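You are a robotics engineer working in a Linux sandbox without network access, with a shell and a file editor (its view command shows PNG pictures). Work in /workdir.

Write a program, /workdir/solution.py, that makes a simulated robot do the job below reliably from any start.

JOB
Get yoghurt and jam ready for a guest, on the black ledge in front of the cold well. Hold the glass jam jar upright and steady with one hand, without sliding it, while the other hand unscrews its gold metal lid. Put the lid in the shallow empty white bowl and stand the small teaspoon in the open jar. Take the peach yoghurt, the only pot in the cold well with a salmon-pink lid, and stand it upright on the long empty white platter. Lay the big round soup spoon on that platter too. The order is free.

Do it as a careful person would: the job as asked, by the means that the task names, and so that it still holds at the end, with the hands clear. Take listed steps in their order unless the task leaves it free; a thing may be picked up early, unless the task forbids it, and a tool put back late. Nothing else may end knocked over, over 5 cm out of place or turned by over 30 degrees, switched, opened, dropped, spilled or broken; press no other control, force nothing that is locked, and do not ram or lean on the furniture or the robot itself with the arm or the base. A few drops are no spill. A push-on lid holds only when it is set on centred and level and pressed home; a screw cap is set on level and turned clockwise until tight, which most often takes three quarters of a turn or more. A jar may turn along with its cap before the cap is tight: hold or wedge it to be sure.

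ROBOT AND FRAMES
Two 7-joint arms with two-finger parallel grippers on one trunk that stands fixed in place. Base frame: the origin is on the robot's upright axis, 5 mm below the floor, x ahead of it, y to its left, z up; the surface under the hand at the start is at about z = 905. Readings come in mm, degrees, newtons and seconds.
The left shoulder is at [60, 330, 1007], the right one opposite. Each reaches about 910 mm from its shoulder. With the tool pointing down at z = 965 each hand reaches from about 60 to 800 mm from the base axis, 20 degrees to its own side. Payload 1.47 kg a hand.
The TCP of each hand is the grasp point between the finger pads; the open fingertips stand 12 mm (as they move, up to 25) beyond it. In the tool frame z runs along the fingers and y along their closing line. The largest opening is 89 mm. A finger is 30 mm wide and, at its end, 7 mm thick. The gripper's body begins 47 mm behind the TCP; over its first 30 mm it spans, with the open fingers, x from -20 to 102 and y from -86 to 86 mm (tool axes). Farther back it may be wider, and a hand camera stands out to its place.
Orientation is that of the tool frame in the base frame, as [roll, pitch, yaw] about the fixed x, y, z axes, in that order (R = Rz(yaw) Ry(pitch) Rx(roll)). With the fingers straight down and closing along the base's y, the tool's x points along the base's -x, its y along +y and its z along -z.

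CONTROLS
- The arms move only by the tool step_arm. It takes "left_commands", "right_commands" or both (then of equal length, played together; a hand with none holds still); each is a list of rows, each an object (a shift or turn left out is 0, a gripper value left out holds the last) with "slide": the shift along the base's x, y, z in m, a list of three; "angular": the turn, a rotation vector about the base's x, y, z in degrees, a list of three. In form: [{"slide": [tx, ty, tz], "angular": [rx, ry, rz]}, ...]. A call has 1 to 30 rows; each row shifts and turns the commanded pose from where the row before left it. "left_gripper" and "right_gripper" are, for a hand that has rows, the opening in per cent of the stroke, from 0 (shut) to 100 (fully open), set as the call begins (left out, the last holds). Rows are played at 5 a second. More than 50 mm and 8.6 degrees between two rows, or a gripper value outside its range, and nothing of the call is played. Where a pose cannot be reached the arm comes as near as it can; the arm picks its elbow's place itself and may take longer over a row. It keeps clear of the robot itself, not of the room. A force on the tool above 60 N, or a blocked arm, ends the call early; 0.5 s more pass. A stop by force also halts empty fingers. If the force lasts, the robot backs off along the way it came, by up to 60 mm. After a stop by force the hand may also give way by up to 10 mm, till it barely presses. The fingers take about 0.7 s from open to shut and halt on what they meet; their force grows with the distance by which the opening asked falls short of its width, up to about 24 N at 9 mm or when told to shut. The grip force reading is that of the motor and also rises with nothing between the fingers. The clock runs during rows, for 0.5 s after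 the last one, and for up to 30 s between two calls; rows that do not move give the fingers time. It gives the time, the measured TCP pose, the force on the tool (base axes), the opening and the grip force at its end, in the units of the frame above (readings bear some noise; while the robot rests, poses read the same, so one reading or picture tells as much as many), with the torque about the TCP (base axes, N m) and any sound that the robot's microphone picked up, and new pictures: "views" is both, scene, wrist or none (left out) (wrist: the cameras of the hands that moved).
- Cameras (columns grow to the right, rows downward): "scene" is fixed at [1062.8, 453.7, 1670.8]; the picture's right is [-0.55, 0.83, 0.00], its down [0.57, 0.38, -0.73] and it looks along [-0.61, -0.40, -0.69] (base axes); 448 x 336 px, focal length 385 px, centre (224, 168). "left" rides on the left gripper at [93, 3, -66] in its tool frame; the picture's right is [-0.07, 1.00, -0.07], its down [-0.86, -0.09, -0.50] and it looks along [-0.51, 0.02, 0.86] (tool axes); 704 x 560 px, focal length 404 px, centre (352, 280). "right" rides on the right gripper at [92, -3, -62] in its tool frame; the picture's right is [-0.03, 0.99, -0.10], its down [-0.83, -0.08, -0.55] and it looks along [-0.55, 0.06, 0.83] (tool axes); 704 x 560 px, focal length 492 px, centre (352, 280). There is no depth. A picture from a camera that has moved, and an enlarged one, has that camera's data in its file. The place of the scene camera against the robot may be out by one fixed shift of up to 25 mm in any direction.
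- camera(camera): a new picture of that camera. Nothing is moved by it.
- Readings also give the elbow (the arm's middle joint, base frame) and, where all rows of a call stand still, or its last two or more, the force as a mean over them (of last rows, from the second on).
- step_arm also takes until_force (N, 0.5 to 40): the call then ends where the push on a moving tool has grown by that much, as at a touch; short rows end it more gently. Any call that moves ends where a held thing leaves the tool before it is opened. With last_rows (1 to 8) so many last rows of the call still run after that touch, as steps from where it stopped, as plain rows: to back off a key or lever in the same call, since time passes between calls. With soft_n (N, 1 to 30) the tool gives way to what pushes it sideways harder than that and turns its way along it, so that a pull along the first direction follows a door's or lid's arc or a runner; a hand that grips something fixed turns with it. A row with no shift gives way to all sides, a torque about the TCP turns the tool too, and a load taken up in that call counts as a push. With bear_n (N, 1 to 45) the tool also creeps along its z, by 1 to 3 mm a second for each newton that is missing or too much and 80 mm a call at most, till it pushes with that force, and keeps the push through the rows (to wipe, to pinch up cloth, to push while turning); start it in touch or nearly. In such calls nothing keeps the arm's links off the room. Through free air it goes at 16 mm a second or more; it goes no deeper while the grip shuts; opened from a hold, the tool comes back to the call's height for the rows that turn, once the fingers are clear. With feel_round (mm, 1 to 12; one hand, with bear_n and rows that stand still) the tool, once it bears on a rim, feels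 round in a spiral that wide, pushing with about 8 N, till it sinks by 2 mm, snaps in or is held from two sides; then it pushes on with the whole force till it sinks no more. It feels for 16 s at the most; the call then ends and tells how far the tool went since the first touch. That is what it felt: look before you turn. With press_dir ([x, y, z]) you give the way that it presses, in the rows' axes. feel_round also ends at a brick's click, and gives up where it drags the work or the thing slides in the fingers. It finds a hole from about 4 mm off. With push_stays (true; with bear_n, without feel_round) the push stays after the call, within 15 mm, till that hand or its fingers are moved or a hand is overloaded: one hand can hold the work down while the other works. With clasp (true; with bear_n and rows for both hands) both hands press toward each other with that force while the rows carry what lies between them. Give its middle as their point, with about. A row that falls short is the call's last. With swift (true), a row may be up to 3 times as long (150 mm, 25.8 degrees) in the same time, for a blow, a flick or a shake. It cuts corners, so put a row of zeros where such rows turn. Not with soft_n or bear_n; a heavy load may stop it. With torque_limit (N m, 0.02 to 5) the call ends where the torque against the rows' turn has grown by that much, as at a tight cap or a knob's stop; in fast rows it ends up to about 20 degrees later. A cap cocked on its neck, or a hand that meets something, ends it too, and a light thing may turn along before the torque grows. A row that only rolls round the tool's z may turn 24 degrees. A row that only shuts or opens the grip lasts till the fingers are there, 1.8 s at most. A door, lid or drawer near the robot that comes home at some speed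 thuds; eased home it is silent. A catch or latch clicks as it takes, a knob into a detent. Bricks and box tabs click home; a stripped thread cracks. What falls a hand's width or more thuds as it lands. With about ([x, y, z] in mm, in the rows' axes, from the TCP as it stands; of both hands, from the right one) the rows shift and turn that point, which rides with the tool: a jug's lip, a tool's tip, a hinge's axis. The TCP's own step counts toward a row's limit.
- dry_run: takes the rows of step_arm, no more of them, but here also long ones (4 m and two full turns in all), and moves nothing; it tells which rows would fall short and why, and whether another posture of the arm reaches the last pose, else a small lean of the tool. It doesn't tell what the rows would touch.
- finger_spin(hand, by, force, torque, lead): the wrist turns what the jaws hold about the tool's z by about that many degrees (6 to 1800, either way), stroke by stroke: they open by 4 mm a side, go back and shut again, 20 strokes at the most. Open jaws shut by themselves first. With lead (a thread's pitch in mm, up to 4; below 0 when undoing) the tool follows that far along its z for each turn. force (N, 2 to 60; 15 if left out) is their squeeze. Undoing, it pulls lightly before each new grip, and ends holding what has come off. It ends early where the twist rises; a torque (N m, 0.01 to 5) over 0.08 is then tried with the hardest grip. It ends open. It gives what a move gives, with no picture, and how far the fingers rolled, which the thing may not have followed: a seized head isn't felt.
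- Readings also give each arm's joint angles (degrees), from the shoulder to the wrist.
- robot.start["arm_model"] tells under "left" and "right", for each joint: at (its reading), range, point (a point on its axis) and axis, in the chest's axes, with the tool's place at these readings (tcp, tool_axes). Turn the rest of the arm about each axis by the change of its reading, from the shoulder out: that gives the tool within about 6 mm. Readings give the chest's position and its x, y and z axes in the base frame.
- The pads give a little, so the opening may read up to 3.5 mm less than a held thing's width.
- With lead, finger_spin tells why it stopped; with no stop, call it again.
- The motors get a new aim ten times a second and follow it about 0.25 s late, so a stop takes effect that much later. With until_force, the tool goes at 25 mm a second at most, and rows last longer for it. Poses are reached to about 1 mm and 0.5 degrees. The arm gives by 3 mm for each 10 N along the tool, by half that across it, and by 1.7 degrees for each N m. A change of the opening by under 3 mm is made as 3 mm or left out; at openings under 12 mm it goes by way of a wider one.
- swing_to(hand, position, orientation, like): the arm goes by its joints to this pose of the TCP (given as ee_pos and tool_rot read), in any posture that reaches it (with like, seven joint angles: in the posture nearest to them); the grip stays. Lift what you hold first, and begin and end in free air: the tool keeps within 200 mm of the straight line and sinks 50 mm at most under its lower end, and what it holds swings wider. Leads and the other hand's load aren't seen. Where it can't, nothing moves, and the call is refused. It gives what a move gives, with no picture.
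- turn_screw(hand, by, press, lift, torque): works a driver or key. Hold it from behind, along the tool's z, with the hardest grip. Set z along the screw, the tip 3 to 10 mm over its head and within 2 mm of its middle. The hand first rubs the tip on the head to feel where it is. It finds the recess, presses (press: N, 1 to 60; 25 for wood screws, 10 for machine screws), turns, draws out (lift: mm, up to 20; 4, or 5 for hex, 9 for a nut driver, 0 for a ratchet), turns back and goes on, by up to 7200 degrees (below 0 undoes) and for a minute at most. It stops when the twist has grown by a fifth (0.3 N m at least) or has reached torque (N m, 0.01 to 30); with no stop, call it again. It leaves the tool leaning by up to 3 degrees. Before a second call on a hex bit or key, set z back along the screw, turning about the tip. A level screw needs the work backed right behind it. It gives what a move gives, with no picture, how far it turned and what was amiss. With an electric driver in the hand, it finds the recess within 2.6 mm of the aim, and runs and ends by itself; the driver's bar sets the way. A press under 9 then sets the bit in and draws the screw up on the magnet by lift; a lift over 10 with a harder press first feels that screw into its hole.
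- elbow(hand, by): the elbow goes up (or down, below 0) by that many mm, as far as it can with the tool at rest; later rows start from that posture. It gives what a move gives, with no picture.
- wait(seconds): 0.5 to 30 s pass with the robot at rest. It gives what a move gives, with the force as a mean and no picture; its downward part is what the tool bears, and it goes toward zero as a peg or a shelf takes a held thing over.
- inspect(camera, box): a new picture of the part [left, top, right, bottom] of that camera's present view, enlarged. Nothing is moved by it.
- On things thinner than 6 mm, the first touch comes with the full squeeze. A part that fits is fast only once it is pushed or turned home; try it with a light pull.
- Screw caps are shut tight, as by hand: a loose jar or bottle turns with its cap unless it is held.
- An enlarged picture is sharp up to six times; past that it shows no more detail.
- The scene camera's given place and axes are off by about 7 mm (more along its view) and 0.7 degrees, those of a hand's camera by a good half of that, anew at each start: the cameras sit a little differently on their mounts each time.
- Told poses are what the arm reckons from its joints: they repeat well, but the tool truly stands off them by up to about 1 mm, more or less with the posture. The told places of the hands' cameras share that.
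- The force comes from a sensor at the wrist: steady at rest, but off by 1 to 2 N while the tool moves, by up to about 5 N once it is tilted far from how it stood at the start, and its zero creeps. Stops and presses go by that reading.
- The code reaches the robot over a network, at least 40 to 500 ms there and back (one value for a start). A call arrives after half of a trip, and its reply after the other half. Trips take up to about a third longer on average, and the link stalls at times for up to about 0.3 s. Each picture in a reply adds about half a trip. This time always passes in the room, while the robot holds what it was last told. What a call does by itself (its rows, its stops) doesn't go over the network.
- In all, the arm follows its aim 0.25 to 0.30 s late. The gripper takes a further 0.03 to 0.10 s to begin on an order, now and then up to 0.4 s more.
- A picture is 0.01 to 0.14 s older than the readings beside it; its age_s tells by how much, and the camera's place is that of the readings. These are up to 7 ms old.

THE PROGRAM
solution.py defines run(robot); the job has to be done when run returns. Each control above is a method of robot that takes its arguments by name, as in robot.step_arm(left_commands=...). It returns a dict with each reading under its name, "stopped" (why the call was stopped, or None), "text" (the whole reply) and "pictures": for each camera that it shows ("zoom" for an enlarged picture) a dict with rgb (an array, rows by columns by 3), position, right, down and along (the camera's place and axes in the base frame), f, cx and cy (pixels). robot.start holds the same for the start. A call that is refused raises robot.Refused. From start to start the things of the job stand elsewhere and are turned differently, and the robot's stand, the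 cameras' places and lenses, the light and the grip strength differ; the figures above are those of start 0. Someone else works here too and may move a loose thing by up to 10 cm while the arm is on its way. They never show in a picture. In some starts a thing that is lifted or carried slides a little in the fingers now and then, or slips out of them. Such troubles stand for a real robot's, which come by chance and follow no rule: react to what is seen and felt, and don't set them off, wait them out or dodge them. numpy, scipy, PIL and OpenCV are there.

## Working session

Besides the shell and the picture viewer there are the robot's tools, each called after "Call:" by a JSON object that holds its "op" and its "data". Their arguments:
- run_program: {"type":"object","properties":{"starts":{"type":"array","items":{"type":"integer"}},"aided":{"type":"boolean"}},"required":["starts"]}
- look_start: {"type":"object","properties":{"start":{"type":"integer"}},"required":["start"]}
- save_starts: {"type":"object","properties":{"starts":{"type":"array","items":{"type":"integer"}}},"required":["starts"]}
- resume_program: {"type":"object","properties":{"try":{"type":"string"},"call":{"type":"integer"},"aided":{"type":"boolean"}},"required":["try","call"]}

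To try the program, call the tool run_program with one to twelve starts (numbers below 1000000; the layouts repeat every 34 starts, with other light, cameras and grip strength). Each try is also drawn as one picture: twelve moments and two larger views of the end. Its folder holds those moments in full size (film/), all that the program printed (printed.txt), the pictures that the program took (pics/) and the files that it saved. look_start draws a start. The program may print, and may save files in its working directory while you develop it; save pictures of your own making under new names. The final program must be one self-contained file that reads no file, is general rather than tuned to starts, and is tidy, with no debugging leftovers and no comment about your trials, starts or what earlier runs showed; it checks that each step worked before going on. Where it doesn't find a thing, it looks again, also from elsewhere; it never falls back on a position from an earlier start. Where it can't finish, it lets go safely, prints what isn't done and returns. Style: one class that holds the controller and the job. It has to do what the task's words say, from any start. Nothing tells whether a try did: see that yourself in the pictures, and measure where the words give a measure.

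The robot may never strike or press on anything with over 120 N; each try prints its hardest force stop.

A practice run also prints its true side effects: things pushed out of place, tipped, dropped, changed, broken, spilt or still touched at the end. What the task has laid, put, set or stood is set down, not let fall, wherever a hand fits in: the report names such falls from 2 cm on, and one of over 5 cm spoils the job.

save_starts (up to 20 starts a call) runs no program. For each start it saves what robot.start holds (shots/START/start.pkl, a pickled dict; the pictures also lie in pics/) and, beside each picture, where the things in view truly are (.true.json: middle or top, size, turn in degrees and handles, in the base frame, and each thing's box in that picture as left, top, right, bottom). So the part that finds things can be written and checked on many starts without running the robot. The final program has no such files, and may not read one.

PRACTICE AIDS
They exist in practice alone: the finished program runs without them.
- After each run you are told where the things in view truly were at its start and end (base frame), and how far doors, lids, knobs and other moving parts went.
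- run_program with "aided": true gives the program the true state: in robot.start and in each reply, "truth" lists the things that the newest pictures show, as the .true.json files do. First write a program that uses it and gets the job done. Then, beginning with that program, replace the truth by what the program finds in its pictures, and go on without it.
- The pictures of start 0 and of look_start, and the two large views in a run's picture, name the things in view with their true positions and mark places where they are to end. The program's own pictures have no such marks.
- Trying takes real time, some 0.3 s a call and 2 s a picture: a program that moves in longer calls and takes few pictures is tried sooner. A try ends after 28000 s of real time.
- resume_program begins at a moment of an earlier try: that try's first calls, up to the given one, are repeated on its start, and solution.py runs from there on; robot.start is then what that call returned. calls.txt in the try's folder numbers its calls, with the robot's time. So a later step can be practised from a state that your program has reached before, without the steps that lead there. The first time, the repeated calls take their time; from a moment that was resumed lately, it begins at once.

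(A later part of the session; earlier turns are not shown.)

```bash
cd /workdir && cat src/a_geometry.py src/b_vision.py
```

```text
"""Yoghurt and jam for a guest: two arms, their hand cameras and their wrist force sensors.

Lengths are in mm, angles in degrees (joint angles in radians), all in the base frame.
A pose is a pair (position, rotation matrix).
"""
from collections import namedtuple
from itertools import combinations, product

import cv2
import numpy as np
from scipy import fft, ndimage
from scipy.optimize import least_squares
from scipy.spatial.distance import cdist
from scipy.spatial.transform import Rotation

UP = np.array([0.0, 0.0, 1.0])
SIDE = {"left": 1, "right": -1}
OTHER = {"left": "right", "right": "left"}
STROKE = 89.0

# An upright block with rounded corners: middle (x, y), heading, half sizes, corner radius, top.
Block = namedtuple("Block", "xy yaw half radius top")


# ---------------------------------------------------------------------------- geometry

def turn(vector):
    return Rotation.from_rotvec(vector, degrees=True).as_matrix()


def turn_between(first, second):
    return Rotation.from_matrix(second @ first.T).as_rotvec(degrees=True)


def toward(heading):
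    return np.array([np.cos(np.radians(heading)), np.sin(np.radians(heading)), 0.0])


def heading_of(vector):
    return float(np.degrees(np.arctan2(vector[1], vector[0])))


def wrap(angle):
    return (angle + 180.0) % 360.0 - 180.0


def at(xy, z):
    return np.array([xy[0], xy[1], z], float)


def aim(heading, lean=0.0):
    """Tool axes with the camera side toward the heading and the fingers leaning that way."""
    return turn(heading * UP) @ turn([0.0, -lean, 0.0]) @ np.diag([1.0, -1.0, -1.0])


def subdivide(start, poses, step, angle):
    """Poses along straight legs from start, no more than step and angle apart."""
    result = []
    for (p0, r0), (p1, r1) in zip([start, *poses], poses):
        swing = turn_between(r0, r1)
        count = int(np.ceil(max(np.linalg.norm(p1 - p0) / step, np.linalg.norm(swing) / angle, 0.5)))
        result += [(p0 + (p1 - p0) * k / count, turn(swing * k / count) @ r0) for k in range(1, count + 1)]
    return result


def disc(xy, radius, top):
    return Block(np.array(xy[:2], float), 0.0, (radius, radius), radius, top)


def plan_distance(block, points):
    """Distance of points from a block's outline as seen from above, negative inside."""
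    local = np.abs((points[..., :2] - block.xy) @ turn(block.yaw * UP)[:2, :2]) - block.half + block.radius
    return np.linalg.norm(np.maximum(local, 0), axis=-1) + np.minimum(local.max(-1), 0) - block.radius


def block_distance(block, points):
    side, above = plan_distance(block, points), points[..., 2] - block.top
    return np.hypot(np.maximum(side, 0), np.maximum(above, 0)) + np.minimum(np.maximum(side, above), 0)


# ---------------------------------------------------------------------------- the robot's shape

def read_arm_model(start, hand):
    model = start["arm_model"][hand]
    chest, origin = np.array(start["chest axes"]).T, np.array(start["chest position"])
    axes = np.array(model["axis"]) @ chest.T
    return {"at": np.radians(model["at"]), "range": np.radians(model["range"]),
            "point": np.array(model["point"]) @ chest.T + origin,
            "axis": axes / np.linalg.norm(axes, axis=1, keepdims=True),
            "tcp": chest @ model["tcp"] + origin,
            "tool": Rotation.from_matrix(chest @ np.array(model["tool_axes"]).T).as_matrix()}


def forward(arm, joints):
    """Tool positions, tool axes, joint points and joint axes for rows of joint angles."""
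    joints = np.atleast_2d(joints)
    rot, shift = np.tile(np.eye(3), (len(joints), 1, 1)), np.zeros((len(joints), 3))
    points, axes = [], []
    for point, axis, angle in zip(arm["point"], arm["axis"], (joints - arm["at"]).T[..., None, None]):
        points.append(rot @ point + shift)
        axes.append(rot @ axis)
        cross = np.array([[0, -axis[2], axis[1]], [axis[2], 0, -axis[0]], [-axis[1], axis[0], 0]])
        rot = rot @ (np.eye(3) + np.sin(angle) * cross + (1 - np.cos(angle)) * (cross @ cross))
        shift = points[-1] - rot @ point
    return rot @ arm["tcp"] + shift, rot @ arm["tool"], np.stack(points, 1), np.stack(axes, 1)


def inverse(arm, seeds, pose, rounds):
    """Joint angles near each seed that give the pose, and which of them got there."""
    joints = np.array(np.atleast_2d(seeds), float)
    for _ in range(rounds):
        tcp, tool, points, axes = forward(arm, joints)
        twist = Rotation.from_matrix(pose[1] @ tool.transpose(0, 2, 1)).as_rotvec()
        miss = np.concatenate([(pose[0] - tcp) / 300, twist], 1)
        there = np.linalg.norm(miss, axis=1) < 1e-3
        if there.all():
            break
        rates = np.concatenate([np.cross(axes, tcp[:, None] - points) / 300, axes], 2)
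        step = (rates @ np.linalg.solve(rates.transpose(0, 2, 1) @ rates + 1e-3 * np.eye(6), miss[..., None]))[..., 0]
        step *= 0.4 / np.maximum(np.abs(step).max(1, keepdims=True), 0.4)
        joints = np.clip(joints + step, *arm["range"].T)
    return joints, there


def joint_margin(arm, joints):
    """Degrees left to the nearest joint limit, a nearly straight elbow counting as one."""
    room = np.minimum(joints - arm["range"][:, 0], arm["range"][:, 1] - joints).min(-1)
    return np.minimum(np.degrees(room), np.degrees(joints[..., 3]) - 32)


def fingertip(opening):
    """How far the fingertips stand beyond the TCP; they swing on 55 mm links."""
    return np.sqrt(55.0 ** 2 - (opening / 2 - 9.0) ** 2) - 30.0


def hand_balls(opening):
    """The hand as rows of (x, y, z, radius) in the tool frame."""
    half, tip = opening / 2, fingertip(opening)
    finger = [(x, half + 3.5, tip - z, 3.5) for x in (-12, 0, 12) for z in (3, 13, 23, 33)]
    finger += [(0, half + 6, tip - 15, 8), (0, half + 6, tip - 28, 8), (0, half + 9, tip - 43, 10),
               (0, half + 24, tip - 60, 12), (0, half + 31, tip - 74, 11)]
    body = [(0, 14, -79, 37), (0, 8, -110, 38), (0, 0, -145, 40)]
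    body += [(x, y, -55, 12) for x in (-22, 22) for y in (11, 33)]
    camera = [(91, 5, -80, 19), (65, 0, -104, 11)]
    rear_box = [(-51, 11, z, 7) for z in (-86, -110)]
    one_side = np.array(finger + body + camera + rear_box, float)
    return np.vstack([one_side, one_side * [1, -1, 1, 1]])


def arm_balls(arm, joints, tool_balls):
    """Centres and radii of balls that enclose the arm and its hand, for rows of joint angles."""
    tcp, tool, points, axes = forward(arm, joints)

    def foot(origin, direction, point):
        return origin + direction * np.sum((point - origin) * direction, 1, keepdims=True)

    shoulder, elbow, wrist = points[:, 1], points[:, 3], points[:, 5]
    upper, fore = foot(shoulder, axes[:, 2], elbow), foot(wrist, axes[:, 4], elbow)
    flange = foot(tcp, tool[:, :, 2], wrist)
    links = [(shoulder + k * axes[:, 1], 60) for k in (0, 75)]
    links += [(shoulder + (upper - shoulder) * k, 62) for k in (0.3, 0.55, 0.8)]
    links += [(elbow, 54), (elbow - 75 * axes[:, 3], 54), (0.8 * fore + 0.2 * wrist - 55 * axes[:, 3], 54)]
    links += [(fore + (wrist - fore) * k, 54) for k in (0.35, 0.5, 0.65, 0.8)]
    links += [(wrist + k * axes[:, 5], 46) for k in (-45, 0, 45)]
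    links += [(flange + k * tool[:, :, 2], 46) for k in (0, 35, 70)]
    on_tool = tcp[:, None] + tool_balls[:, :3] @ tool.transpose(0, 2, 1)
    centres = np.concatenate([np.stack([centre for centre, _ in links], 1), on_tool], 1)
    return centres, np.concatenate([[radius for _, radius in links], tool_balls[:, 3]])


# ---------------------------------------------------------------------------- pictures

def make_view(picture, hand):
    """A picture with its camera; 'told' is the camera's pose before any correction."""
    told = np.array(picture["position"], float), np.array([picture[k] for k in ("right", "down", "along")]).T
    rgb = np.asarray(picture["rgb"], np.float32)
    return {"hand": hand, "told": told, "pose": told, "f": picture["f"],
            "centre": np.array([picture["cx"], picture["cy"]]) - 0.5, "free": np.ones(rgb.shape[:2], np.uint8),
            "rgb": rgb, "light": np.log(rgb.mean(-1) + 12),
            "warmth": cv2.GaussianBlur(1.5 * np.log((rgb[..., 0] + 16) / (rgb[..., 2] + 16)), (0, 0), 0.8)}


def corrected(pose, error):
    """A camera's pose after a shift and a turn along its own axes."""
    return pose[0] + pose[1] @ error[:3], pose[1] @ turn(error[3:])


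def project(view, points):
    local = (points - view["pose"][0]) @ view["pose"][1]
    return view["centre"] + view["f"] * local[..., :2] / np.maximum(local[..., 2:], 1.0)


def sight_lines(view, pixels, rot):
    local = np.column_stack([(pixels - view["centre"]) / view["f"], np.ones(len(pixels))])
    return local / np.linalg.norm(local, axis=1, keepdims=True) @ rot.T


def hide_balls(view, centres, radii):
    """Mark the pixels that these balls cover as not showing the room."""
    depths = (centres - view["pose"][0]) @ view["pose"][1][:, 2]
    for pixel, depth, radius in zip(project(view, centres), depths, radii):
        if depth > radius + 15:
            cv2.circle(view["free"], tuple(pixel.astype(int).tolist()), int(view["f"] * radius / depth), 0, -1)


def sample(view, layer, points):
    """A layer of a picture at a grid of points in the room; NaN where the view doesn't show them."""
    pixels = project(view, points).astype(np.float32)
    values = cv2.remap(view[layer], pixels, None, cv2.INTER_LINEAR, borderMode=cv2.BORDER_REPLICATE)
    values[cv2.remap(view["free"], pixels, None, cv2.INTER_NEAREST) == 0] = np.nan
    return values


def plane(low, high, z, cell):
    """A level grid of points; rows run along x and columns along y."""
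    x, y = np.meshgrid(np.arange(low[0], high[0], cell), np.arange(low[1], high[1], cell), indexing="ij")
    return np.dstack([x, y, np.full(x.shape, z)])


def mean_seen(layers, doubt=0.0):
    """The mean over views that ignores NaN; doubt draws what few views show toward zero."""
    layers = np.asarray(layers)
    return np.nansum(layers, 0) / (np.isfinite(layers).sum(0) + doubt + 1e-6)


def match_views(views):
    """Features that two views share, as (index, index, pixels, pixels)."""
    sift, matcher = cv2.SIFT_create(1500, contrastThreshold=0.02), cv2.BFMatcher()
    features = []
    for view in views:
        grey = np.clip(255 * (view["rgb"].mean(-1) / 255) ** 0.7, 0, 255).astype(np.uint8)
        points, codes = sift.detectAndCompute(grey, view["free"])
        features.append((np.array([point.pt for point in points]) - 0.25, codes))
    matches = []
    for i, j in combinations([k for k, (pixels, _) in enumerate(features) if len(pixels) > 10], 2):
        pairs = np.array([(a.queryIdx, a.trainIdx) for a, b in matcher.knnMatch(features[i][1], features[j][1], 2)
                          if a.distance < 0.75 * b.distance], int).reshape(-1, 2)
        here, there = features[i][0][pairs[:, 0]], features[j][0][pairs[:, 1]]
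        points, miss = cross_lines(views, [view["pose"] for view in views], (i, j, here, there))
        good = np.flatnonzero((np.abs(miss) < 16) & (points[:, 2] > 700) & (points[:, 2] < 1030))
        if len(good) >= 6:
            good = good[::1 + len(good) // 80]
            matches.append((i, j, here[good], there[good]))
    return matches


def cross_lines(views, poses, match):
    """Where the sight lines of matched features cross, and by how many pixels they miss each other."""
    i, j, here, there = match
    a, b = sight_lines(views[i], here, poses[i][1]), sight_lines(views[j], there, poses[j][1])
    base, normal = poses[j][0] - poses[i][0], np.cross(a, b)
    size = np.linalg.norm(normal, axis=1) + 1e-9
    reach = np.sum(np.cross(base, b) * normal, 1) / size ** 2
    spread = np.hypot(np.linalg.norm(np.cross(base, a), axis=1), np.linalg.norm(np.cross(base, b), axis=1))
    return poses[i][0] + a * reach[:, None], views[i]["f"] * (normal @ base) / (spread + 1e-9)


def on_plane(view, pixels, pose, z):
    lines = sight_lines(view, pixels, pose[1])
    return (pose[0] + lines * (z - pose[0][2]) / np.minimum(lines[:, 2:], -0.01))[:, :2]


def speckles(view):
    """The pixels of the small light grains in the dark stone."""
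    fine, ground = (cv2.GaussianBlur(view["light"], (0, 0), sigma) for sigma in (1.0, 2.5))
    blob = fine - ground
    around = cv2.dilate(fine, cv2.circle(np.zeros((11, 11), np.uint8), (5, 5), 5, 1))
    peaks = (blob == cv2.dilate(blob, np.ones((7, 7)))) & (fine > around + 0.08) & (around < np.log(110))
    peaks &= ndimage.binary_erosion(view["free"], iterations=3)
    rows, columns = np.nonzero(peaks)
    best = np.argsort(-blob[rows, columns])[:150]
    rows, columns = rows[best], columns[best]

    def vertex(before, after):
        return 0.5 * (before - after) / (before + after - 2 * blob[rows, columns] - 1e-9)

    return np.column_stack([columns + vertex(blob[rows, columns - 1], blob[rows, columns + 1]),
                            rows + vertex(blob[rows - 1, columns], blob[rows + 1, columns])])


def match_speckles(views, grains, poses, z, within):
    """Speckles that two views put on the same spot of the level z, as (index, index, pixels, pixels)."""
    spots = [on_plane(view, pixels, pose, z) for view, pixels, pose in zip(views, grains, poses)]
    matches = []
    for i, j in combinations(range(len(views)), 2):
        here, there = np.nonzero(cdist(spots[i], spots[j]) < within)
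        if len(here) >= 3:
            matches.append((i, j, grains[i][here], grains[j][there]))
    return matches


def calibrate(views, rough_level):
    """From overlapping views: how each camera truly sits on its mount, and the height of the ledge."""
    features, grains = match_views(views), [speckles(view) for view in views]
    mount_play, arm_play = np.array([2.5, 2.5, 4.5, 0.25, 0.25, 0.25]), np.repeat([0.5, 0.06], 3)

    def poses_for(x):
        errors = dict(zip(SIDE, x[1:13].reshape(2, 6) * mount_play))
        return errors, [corrected(view["told"], errors[view["hand"]] + own * arm_play)
                        for view, own in zip(views, x[13:].reshape(-1, 6))]

    def misses(x, shared):
        poses, z = poses_for(x)[1], rough_level + 20 * x[0]
        apart = [on_plane(views[i], here, poses[i], z) - on_plane(views[j], there, poses[j], z)
                 for i, j, here, there in shared]
        return np.concatenate([[0.0], *(cross_lines(views, poses, match)[1] for match in features),
                               *(gap.ravel() for gap in apart)])

    def improved(x, shared, tolerance):
        miss = misses(x, shared)
        slopes = np.array([(misses(x + nudge, shared) - miss) / 0.01 for nudge in 0.01 * np.eye(len(x))])
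        weighted = slopes / (tolerance * (1 + (miss / tolerance) ** 2)) ** 2
        return x - np.linalg.solve(weighted @ slopes.T + np.eye(len(x)), weighted @ miss + x)

    x = np.zeros(13 + 6 * len(views))
    for tolerance in (6, 3, 1.5, 1):
        x = improved(x, [], tolerance)
    poses = poses_for(x)[1]
    x[0] = max(np.arange(-1.5, 1.5, 0.05), key=lambda rise: sum(
        len(match[2]) for match in match_speckles(views, grains, poses, rough_level + 20 * rise, 3)))
    for tolerance in (4, 2, 1, 0.7, 0.7):
        shared = match_speckles(views, grains, poses_for(x)[1], rough_level + 20 * x[0], 2.5 * tolerance)
        x = improved(x, shared, tolerance)
    return poses_for(x)[0], rough_level + 20 * x[0], sum(len(match[2]) for match in shared)
```

```bash
cd /workdir && cat src/bb_shapes.py src/c_motion.py
```

```text
# ---------------------------------------------------------------------------- finding things

# A thing's outline (points over its foot, outward normals), the picture layer in which it stands out,
# whether it is known to be the brighter side, and the turn after which it looks the same.
Shape = namedtuple("Shape", "points normals layer brighter period")
# Where a thing stands: the middle of its foot, its heading, its size against the shape's, how well it fits.
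Place = namedtuple("Place", "foot yaw scale score")


def ellipse(middle, long, wide, height, count, span=360, facing=1):
    angles = np.radians((np.arange(count) + 0.5) * span / count - span / 2)
    points = np.column_stack([middle + long * np.cos(angles), wide * np.sin(angles), np.full(count, height)])
    normals = np.column_stack([wide * np.cos(angles), long * np.sin(angles), np.zeros(count)])
    return points, facing * normals / np.linalg.norm(normals, axis=1, keepdims=True)


def edge(start, end, normal, count):
    return np.linspace(start, end, count), np.tile(normal, (count, 1))


def outline(parts, layer, brighter, period):
    return Shape(*(np.vstack(rows) for rows in zip(*parts)), layer, brighter, period)


def spoon_outline(length, width, height):
    end, neck = 4 - length / 2, length / 2 - 50
    sides = [edge((end, k * length / 28, 2.5), (neck, k * length / 60, 0.9 * height), (0, k, 0), 22) for k in (-1, 1)]
    return outline([*sides, ellipse(length / 2 - 23, 23, width / 2, 0.8 * height, 44, 320)], "light", True, 360)


SHAPES = {
    "platter": outline([edge((-150, 87.5 * k, 20), (150, 87.5 * k, 20), (0, k, 0), 30) for k in (-1, 1)]
                       + [edge((162 * k, -75, 20), (162 * k, 75, 20), (k, 0, 0), 24) for k in (-1, 1)],
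                       "light", True, 180),
    "bowl": outline([ellipse(0, 76, 76, 48, 90)], "light", True, 0),
    "lid": outline([ellipse(0, 30.5, 30.5, 13, 60)], "warmth", True, 0),
    "pot": outline([ellipse(0, 36.5, 36.5, 66, 60), ellipse(0, 17.5, 17.5, 66, 40, facing=-1)], "warmth", True, 0),
    "jar": outline([ellipse(0, 28, 28, 102, 60), ellipse(0, 25, 25, 102, 60)], "light", False, 0),
    "soup spoon": spoon_outline(177, 45, 18),
    "teaspoon": spoon_outline(140, 29, 14),
}
FAINT_EDGE = 0.05


def agreement(slope, brighter):
    """Slopes (complex) brought to about unit length; where the sign doesn't count, their angle is doubled."""
    unit = slope / np.hypot(np.abs(slope), FAINT_EDGE)
    return -unit if brighter else unit ** 2


def edge_field(views, layer, grid, brighter):
    """The edges on which the views agree, on a level grid."""
    cell = grid[1, 0, 0] - grid[0, 0, 0]
    fields = []
    for view in views:
        along_x, along_y = np.gradient(cv2.GaussianBlur(sample(view, layer, grid), (5, 5), 0.8), cell)
        fields.append(agreement(along_x + 1j * along_y, brighter))
    return mean_seen(fields, doubt=0.5).astype(np.complex64)


def search(views, shape, z, low, high, allowed=None, count=3):
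    """The best places for a shape that stands at height z, with its middle between the corners low and high."""
    size = np.linalg.norm(shape.points[:, :2], axis=1).max()
    cell = 2.5 if size > 100 else 1.5
    grid = plane(np.subtract(low, size), np.add(high, size), z + shape.points[:, 2].mean(), cell)
    padded = [fft.next_fast_len(n) for n in grid.shape[:2]]
    spectrum = fft.fft2(edge_field(views, shape.layer, grid, shape.brighter), padded)
    best, best_yaw = np.full(grid.shape[:2], -1.0), np.zeros(grid.shape[:2])
    for yaw in np.arange(0, max(shape.period, 1), np.degrees(2.5 * cell / size)):
        points, normals = (rows @ turn(yaw * UP).T for rows in shape[:2])
        kernel = np.zeros(padded, np.complex64)
        cells = np.round(points[:, :2] / cell).astype(int)
        np.add.at(kernel, tuple(cells.T), (normals[:, 0] + 1j * normals[:, 1]) ** (1 if shape.brighter else 2))
        score = fft.ifft2(spectrum * fft.fft2(kernel).conj()).real[:grid.shape[0], :grid.shape[1]] / len(points)
        best_yaw[score > best] = yaw
        best = np.maximum(best, score)
    inside = (grid[..., :2] >= low).all(-1) & (grid[..., :2] <= high).all(-1)
    best[~(inside & allowed(grid) if allowed else inside)] = -1
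    places = []
    while len(places) < count and best.max() > 0.1:
        peak = np.unravel_index(best.argmax(), best.shape)
        places.append(refine(views, shape, Place(at(grid[peak], z), best_yaw[peak], 1.0, 0.0)))
        best[np.linalg.norm(grid - grid[peak], axis=-1) < 25] = -1
    return sorted(places, key=lambda place: -place.score)


def laid_out(shape, place):
    rot = turn(place.yaw * UP)
    return place.foot + shape.points * [place.scale, place.scale, 1] @ rot.T, shape.normals @ rot.T


def fit_score(views, shape, place):
    """From about 0 to 1: how well the pictures' edges follow the outline."""
    points, normals = laid_out(shape, place)
    tangents = np.cross(UP, normals)
    cross = points[:, None] + 1.3 * np.stack([normals, -normals, tangents, -tangents], 1)
    slopes = [sample(view, shape.layer, cross) @ np.array([1, -1, 1j, -1j]) / 2.6 for view in views]
    return float(mean_seen(agreement(np.array(slopes), shape.brighter).real).mean())


def refine(views, shape, place):
    """Slide and turn an outline onto the nearest edges; with several views, also raise and size it."""
    offsets = np.arange(-6, 6.01, 0.25)
    play = np.array([20, 20, 2.5, 10, 0.03] if len(views) > 1 else [20, 20, 0.01, 10, 0.0001])
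    change, start = np.zeros(5), place
    for window in (4, 2.5, 1.5, 1.2):
        points, normals = laid_out(shape, place)
        arms = (points - place.foot) * [1, 1, 0]
        normal_matrix, pull = np.diag(play ** -2.0), -change / play ** 2
        for view in views:
            profile = sample(view, shape.layer, points[:, None] + offsets[:, None] * normals[:, None])
            slope = -4 * ndimage.gaussian_filter1d(profile, 2.5, axis=1, order=1, mode="nearest")
            slope = np.nan_to_num(slope if shape.brighter else np.abs(slope))
            peaks = (slope > FAINT_EDGE) & (slope == ndimage.maximum_filter1d(slope, 3, axis=1))
            appeal = peaks * np.minimum(slope, 0.25) * np.exp(-0.5 * (offsets / window) ** 2)
            sight = points - view["pose"][0]
            rates = np.column_stack([normals[:, :2], -np.sum(sight * normals, 1) / np.minimum(sight[:, 2], -1),
                                     np.radians(np.cross(arms, normals)[:, 2]), np.sum(arms * normals, 1)])
            weighted = rates.T * appeal.max(1)
            normal_matrix += weighted @ rates
            pull += weighted @ offsets[appeal.argmax(1)]
        change += np.linalg.solve(normal_matrix, pull)
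        place = Place(start.foot + change[:3], start.yaw + change[3], start.scale + change[4], 0.0)
    return place._replace(score=fit_score(views, shape, place))


def best_line(field, grid, headings, low, high):
    """The heading and offset (low to high) of the straight edge that gets brighter along that heading."""
    best = []
    for heading in headings:
        offset = np.round((grid @ toward(heading) - low) / 2).astype(int)
        within = (offset >= 0) & (offset < (high - low) / 2)
        votes = np.bincount(offset[within], -(field[within] * np.exp(-1j * np.radians(heading))).real)
        best.append((votes.max(), heading, low + 2 * votes.argmax()))
    return max(best)[1:]


def lid_hue(views, place):
    """The hue of a pot's lid against its own white label: 0 is red, 60 yellow."""
    points = laid_out(SHAPES["pot"], place)[0][:60]
    middle = points.mean(0)
    hues = []
    for view in views:
        coloured, white = (sample(view, "rgb", middle + (points - middle) * np.array(rings)[:, None, None])
                           for rings in ([0.57, 0.9], [0.4, 0.43]))
        if np.isfinite(coloured).all() and np.isfinite(white).all():
            red, green, blue = np.median(coloured, axis=(0, 1)) / (np.median(white, axis=(0, 1)) + 1)
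            hues.append(complex(red - (green + blue) / 2, 0.866 * (green - blue)))
    return np.degrees(np.angle(np.sum(hues))) if hues and np.abs(hues).max() > 0.1 else np.nan


# ---------------------------------------------------------------------------- the bulk of things

# Length, width, corner radius and height.
BULK = {"platter": (326, 176, 10, 22), "bowl": (152, 152, 76, 50), "jar": (72, 72, 36, 103), "lid": (62, 62, 31, 14),
        "pot": (72, 72, 36, 66), "soup spoon": (177, 45, 20, 18), "teaspoon": (140, 29, 14, 14)}
# A thing in a hand: its foot and axes in the tool frame, and the opening at which it was taken.
Held = namedtuple("Held", "name hand foot axes width")


def load_balls(name):
    """A carried thing as rows of (x, y, z, radius) over its foot."""
    long, wide, _, height = BULK[name]
    if long > wide:
        return np.array([(x, 0, height / 2, height / 2) for x in np.linspace(-0.45, 0.45, 9) * long]
                        + [(long / 2 - 23, k * (wide - height) / 2, height / 2, height / 2) for k in (-1, 1)])
    return np.array([(*((long / 2 - 7) * toward(heading)[:2]), z, 7)
                     for heading in range(0, 360, 30) for z in (7, height - 7)])


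class Breakfast:
    """The controller of both arms and the job that it does."""

    def __init__(self, robot):
        self.robot = robot
        self.state = robot.start
        self.arms = {hand: read_arm_model(robot.start, hand) for hand in SIDE}
        self.command = {hand: self.pose(hand) for hand in SIDE}
        self.mount = {hand: self.camera_mount(hand) for hand in SIDE}
        self.mount_error = {hand: np.zeros(6) for hand in SIDE}
        self.load = {hand: None for hand in SIDE}
        self.random = np.random.default_rng(0)
        self.table = 905.0
        self.room = {"counter": Block(np.array([900.0, 0.0]), 0.0, (680.0, 2000.0), 0.0, self.table + 125)}
        self.places = {}

    # ------------------------------------------------------------------------ readings

    def pose(self, hand):
        rot = Rotation.from_euler("xyz", self.state[hand + "_tool_rot"], degrees=True)
        return np.array(self.state[hand + "_ee_pos"]), rot.as_matrix()

    def joints(self, hand):
        return np.radians(self.state[hand + "_joint angles"])

    def opening(self, hand):
        return self.state[hand + "_width"]

    def force(self, hand):
        return np.array(self.state[hand + "_force"])

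    def bearing(self, hand, point):
        """The heading from a hand's shoulder to a point."""
        return heading_of(point[:2] - self.arms[hand]["point"][1, :2])

    # ------------------------------------------------------------------------ planning

    def tool_balls(self, hand, opening=None):
        balls = hand_balls(self.opening(hand) if opening is None else opening)
        return balls if self.load[hand] is None else np.vstack([balls, self.load[hand]])

    def room_gap(self, centres, radii, ignore=()):
        gaps = [(block_distance(block, centres) - radii).min(-1)
                for name, block in self.room.items() if name not in ignore]
        return np.min(gaps, axis=0)

    def hand_gap(self, poses, opening, ignore=()):
        """The least gap between the room and a hand at these poses."""
        balls = hand_balls(opening)
        return self.room_gap(np.array([p + balls[:, :3] @ r.T for p, r in poses]), balls[:, 3], ignore).min()

    def arm_gap(self, hand, joints, opening=None, ignore=(), whole=True):
        """Per posture, the least gap to the room, the trunk and the other arm (whole: with the hand)."""
        balls = self.tool_balls(hand, opening) if whole else np.zeros((0, 4))
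        centres, radii = arm_balls(self.arms[hand], joints, balls)
        other = OTHER[hand]
        theirs, their_radii = arm_balls(self.arms[other], self.joints(other), self.tool_balls(other))
        between = cdist(centres.reshape(-1, 3), theirs[0]) - their_radii
        to_other = (between.min(1).reshape(centres.shape[:2]) - radii).min(1)
        to_trunk = (np.linalg.norm(centres[..., :2] - [-124, 0], axis=-1) - radii).min(1) - 30
        return np.min([self.room_gap(centres, radii, ignore), to_other, to_trunk], axis=0)

    def track(self, hand, joints, poses):
        """Follow the poses from each posture. Gives the last postures and how comfortable each way is."""
        arm = self.arms[hand]
        joints = np.atleast_2d(joints)
        comfort = np.full(len(joints), 30.0)
        for pose in [poses[0], *subdivide(poses[0], poses[1:], 50, 15)]:
            moved, there = inverse(arm, joints, pose, 8)
            there &= np.abs(moved - joints).max(1) < 0.7
            gap = self.arm_gap(hand, moved, whole=False)
            comfort = np.where(there, np.min([comfort, joint_margin(arm, moved) - 4, gap - 5], axis=0), -1)
            joints = moved
            if comfort.max() < 0:
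                break
        return joints, comfort

    def posture(self, hand, poses):
        """The best posture at the first pose from which straight moves lead through the rest, and its merit."""
        arm = self.arms[hand]
        position, rot = poses[0]
        swivel = self.bearing(hand, position - 250 * rot[:, 2]) * arm["axis"][0, 2]
        plain = np.radians([swivel, 10, 0, 100, 0, 70, 0])
        seeds = plain + self.random.normal(size=(48, 7)) * np.radians([25, 20, 25, 20, 60, 25, 90])
        joints, there = inverse(arm, np.clip(seeds, *arm["range"].T), poses[0], 25)
        if not there.any():
            return None, -np.inf
        joints = joints[there]
        comfort = self.track(hand, joints, poses)[1]
        oddness = np.linalg.norm(np.degrees(joints - plain) * [0.1, 0, 0.1, 0, 0.08, 0.05, 0.02], axis=1)
        merit = np.where(comfort > 0, comfort - oddness, -np.inf)
        return (joints[merit.argmax()] if comfort.max() > 0 else None), merit.max()

    def joint_route(self, hand, goal):
        """Postures between which the arm swings freely from where it is to the goal, or None."""
        arm, start = self.arms[hand], self.joints(hand)
        need = min(20.0, self.arm_gap(hand, [start, goal]).min() - 3)

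        def free(route):
            legs = [np.linspace(a, b, 2 + int(np.abs(b - a).max() / 0.06)) for a, b in zip([start, *route], route)]
            return all(self.arm_gap(hand, leg).min() > need for leg in legs)

        def raised(joints, rise):
            tcp, tool = forward(arm, joints)[:2]
            back = -0.4 * rise * toward(self.bearing(hand, tcp[0]))
            return inverse(arm, joints, (tcp[0] + rise * UP + back, tool[0]), 20)[0][0]

        routes = [[goal]] + [[raised((start + goal) / 2, rise), goal] for rise in (70, 140)]
        routes += [[raised(start, rise), raised(goal, rise), goal] for rise in (70, 140)]
        routes += [[np.clip((start + goal) / 2 + self.random.normal(size=7) * 0.4, *arm["range"].T * 0.95), goal]
                   for _ in range(40)]
        return next((route for route in routes if free(route)), None)

    def in_reach(self, hand, poses):
        """Whether the controller itself finds that straight moves lead through the poses."""
        rows = self.rows(hand, subdivide(self.command[hand], poses, 200, 40))[:30]
        return "fall short" not in self.robot.dry_run(**{hand + "_commands": rows})["text"]

    # ------------------------------------------------------------------------ moving

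    def rows(self, hand, poses):
        return [{"slide": ((p1 - p0) / 1000).tolist(), "angular": turn_between(r0, r1).tolist()}
                for (p0, r0), (p1, r1) in zip([self.command[hand], *poses], poses)]

    def move(self, hand, poses, step=30.0, angle=8.0, settle=0, **options):
        """Straight moves through the poses, step mm a row. Tells whether the hand got to the last one."""
        path = subdivide(self.command[hand], poses, step, angle) + [poses[-1]] * settle
        for first in range(0, len(path), 30):
            part = path[first:first + 30]
            self.state = self.robot.step_arm(**{hand + "_commands": self.rows(hand, part)}, **options)
            if self.state["stopped"] or "out of reach" in self.state["text"]:
                self.command[hand] = self.pose(hand)
                return False
            self.command[hand] = part[-1]
        return True

    def shift(self, hand, vector, **options):
        position, rot = self.command[hand]
        return self.move(hand, [(position + vector, rot)], **options)

    def grip(self, hand, opening):
        """Drive the fingers toward an opening and give the one at which they stand."""
        percent = float(np.clip(100 * opening / STROKE, 0, 100))
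        self.state = self.robot.step_arm(**{hand + "_commands": [{}], hand + "_gripper": percent})
        return self.opening(hand)

    def swing(self, hand, joints, splits=2):
        """Go by the joints to a posture, in halves where the controller refuses the whole."""
        tcp, tool = forward(self.arms[hand], joints)[:2]
        angles = Rotation.from_matrix(tool[0]).as_euler("xyz", degrees=True)
        try:
            self.state = self.robot.swing_to(hand=hand, position=tcp[0].tolist(), orientation=angles.tolist(),
                                             like=np.degrees(joints).tolist())
        except self.robot.Refused:
            middle = (self.joints(hand) + joints) / 2
            return splits > 0 and self.swing(hand, middle, splits - 1) and self.swing(hand, joints, splits - 1)
        arrived = not self.state["stopped"] and np.linalg.norm(self.pose(hand)[0] - tcp[0]) < 5
        self.command[hand] = (tcp[0], tool[0]) if arrived else self.pose(hand)
        return arrived

    def travel(self, hand, goal):
        """Bring an empty hand through free air to a posture."""
        route = None if goal is None else self.joint_route(hand, goal)
        if route is None:
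            return False
        for joints in route:
            start = self.joints(hand)
            count = 1 + int(np.abs(joints - start)[:6].max() / 1.2)
            if not all(self.swing(hand, stop) for stop in np.linspace(start, joints, count + 1)[1:]):
                return False
        return True

    def park(self, hand):
        pose = np.array([270.0, 560.0 * SIDE[hand], self.table + 280]), aim(45 * SIDE[hand], 10)
        if np.linalg.norm(self.pose(hand)[0] - pose[0]) > 20:
            self.travel(hand, self.posture(hand, [pose])[0])

    # ------------------------------------------------------------------------ cameras

    def camera_mount(self, hand):
        """The pose of a hand's camera in its tool frame."""
        picture = self.robot.start["pictures"][hand]
        position, rot = self.pose(hand)
        axes = np.array([picture["right"], picture["down"], picture["along"]]).T
        return rot.T @ (picture["position"] - position), rot.T @ axes

    def view_pose(self, hand, point, distance, heading, lean):
        """The tool pose that shows a point a little above the picture's middle, clear of the fingers."""
        rot = aim(heading, lean)
        offset, axes = self.mount[hand]
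        return point - rot @ (offset + axes @ [0.0, -0.1 * distance, distance]), rot
```

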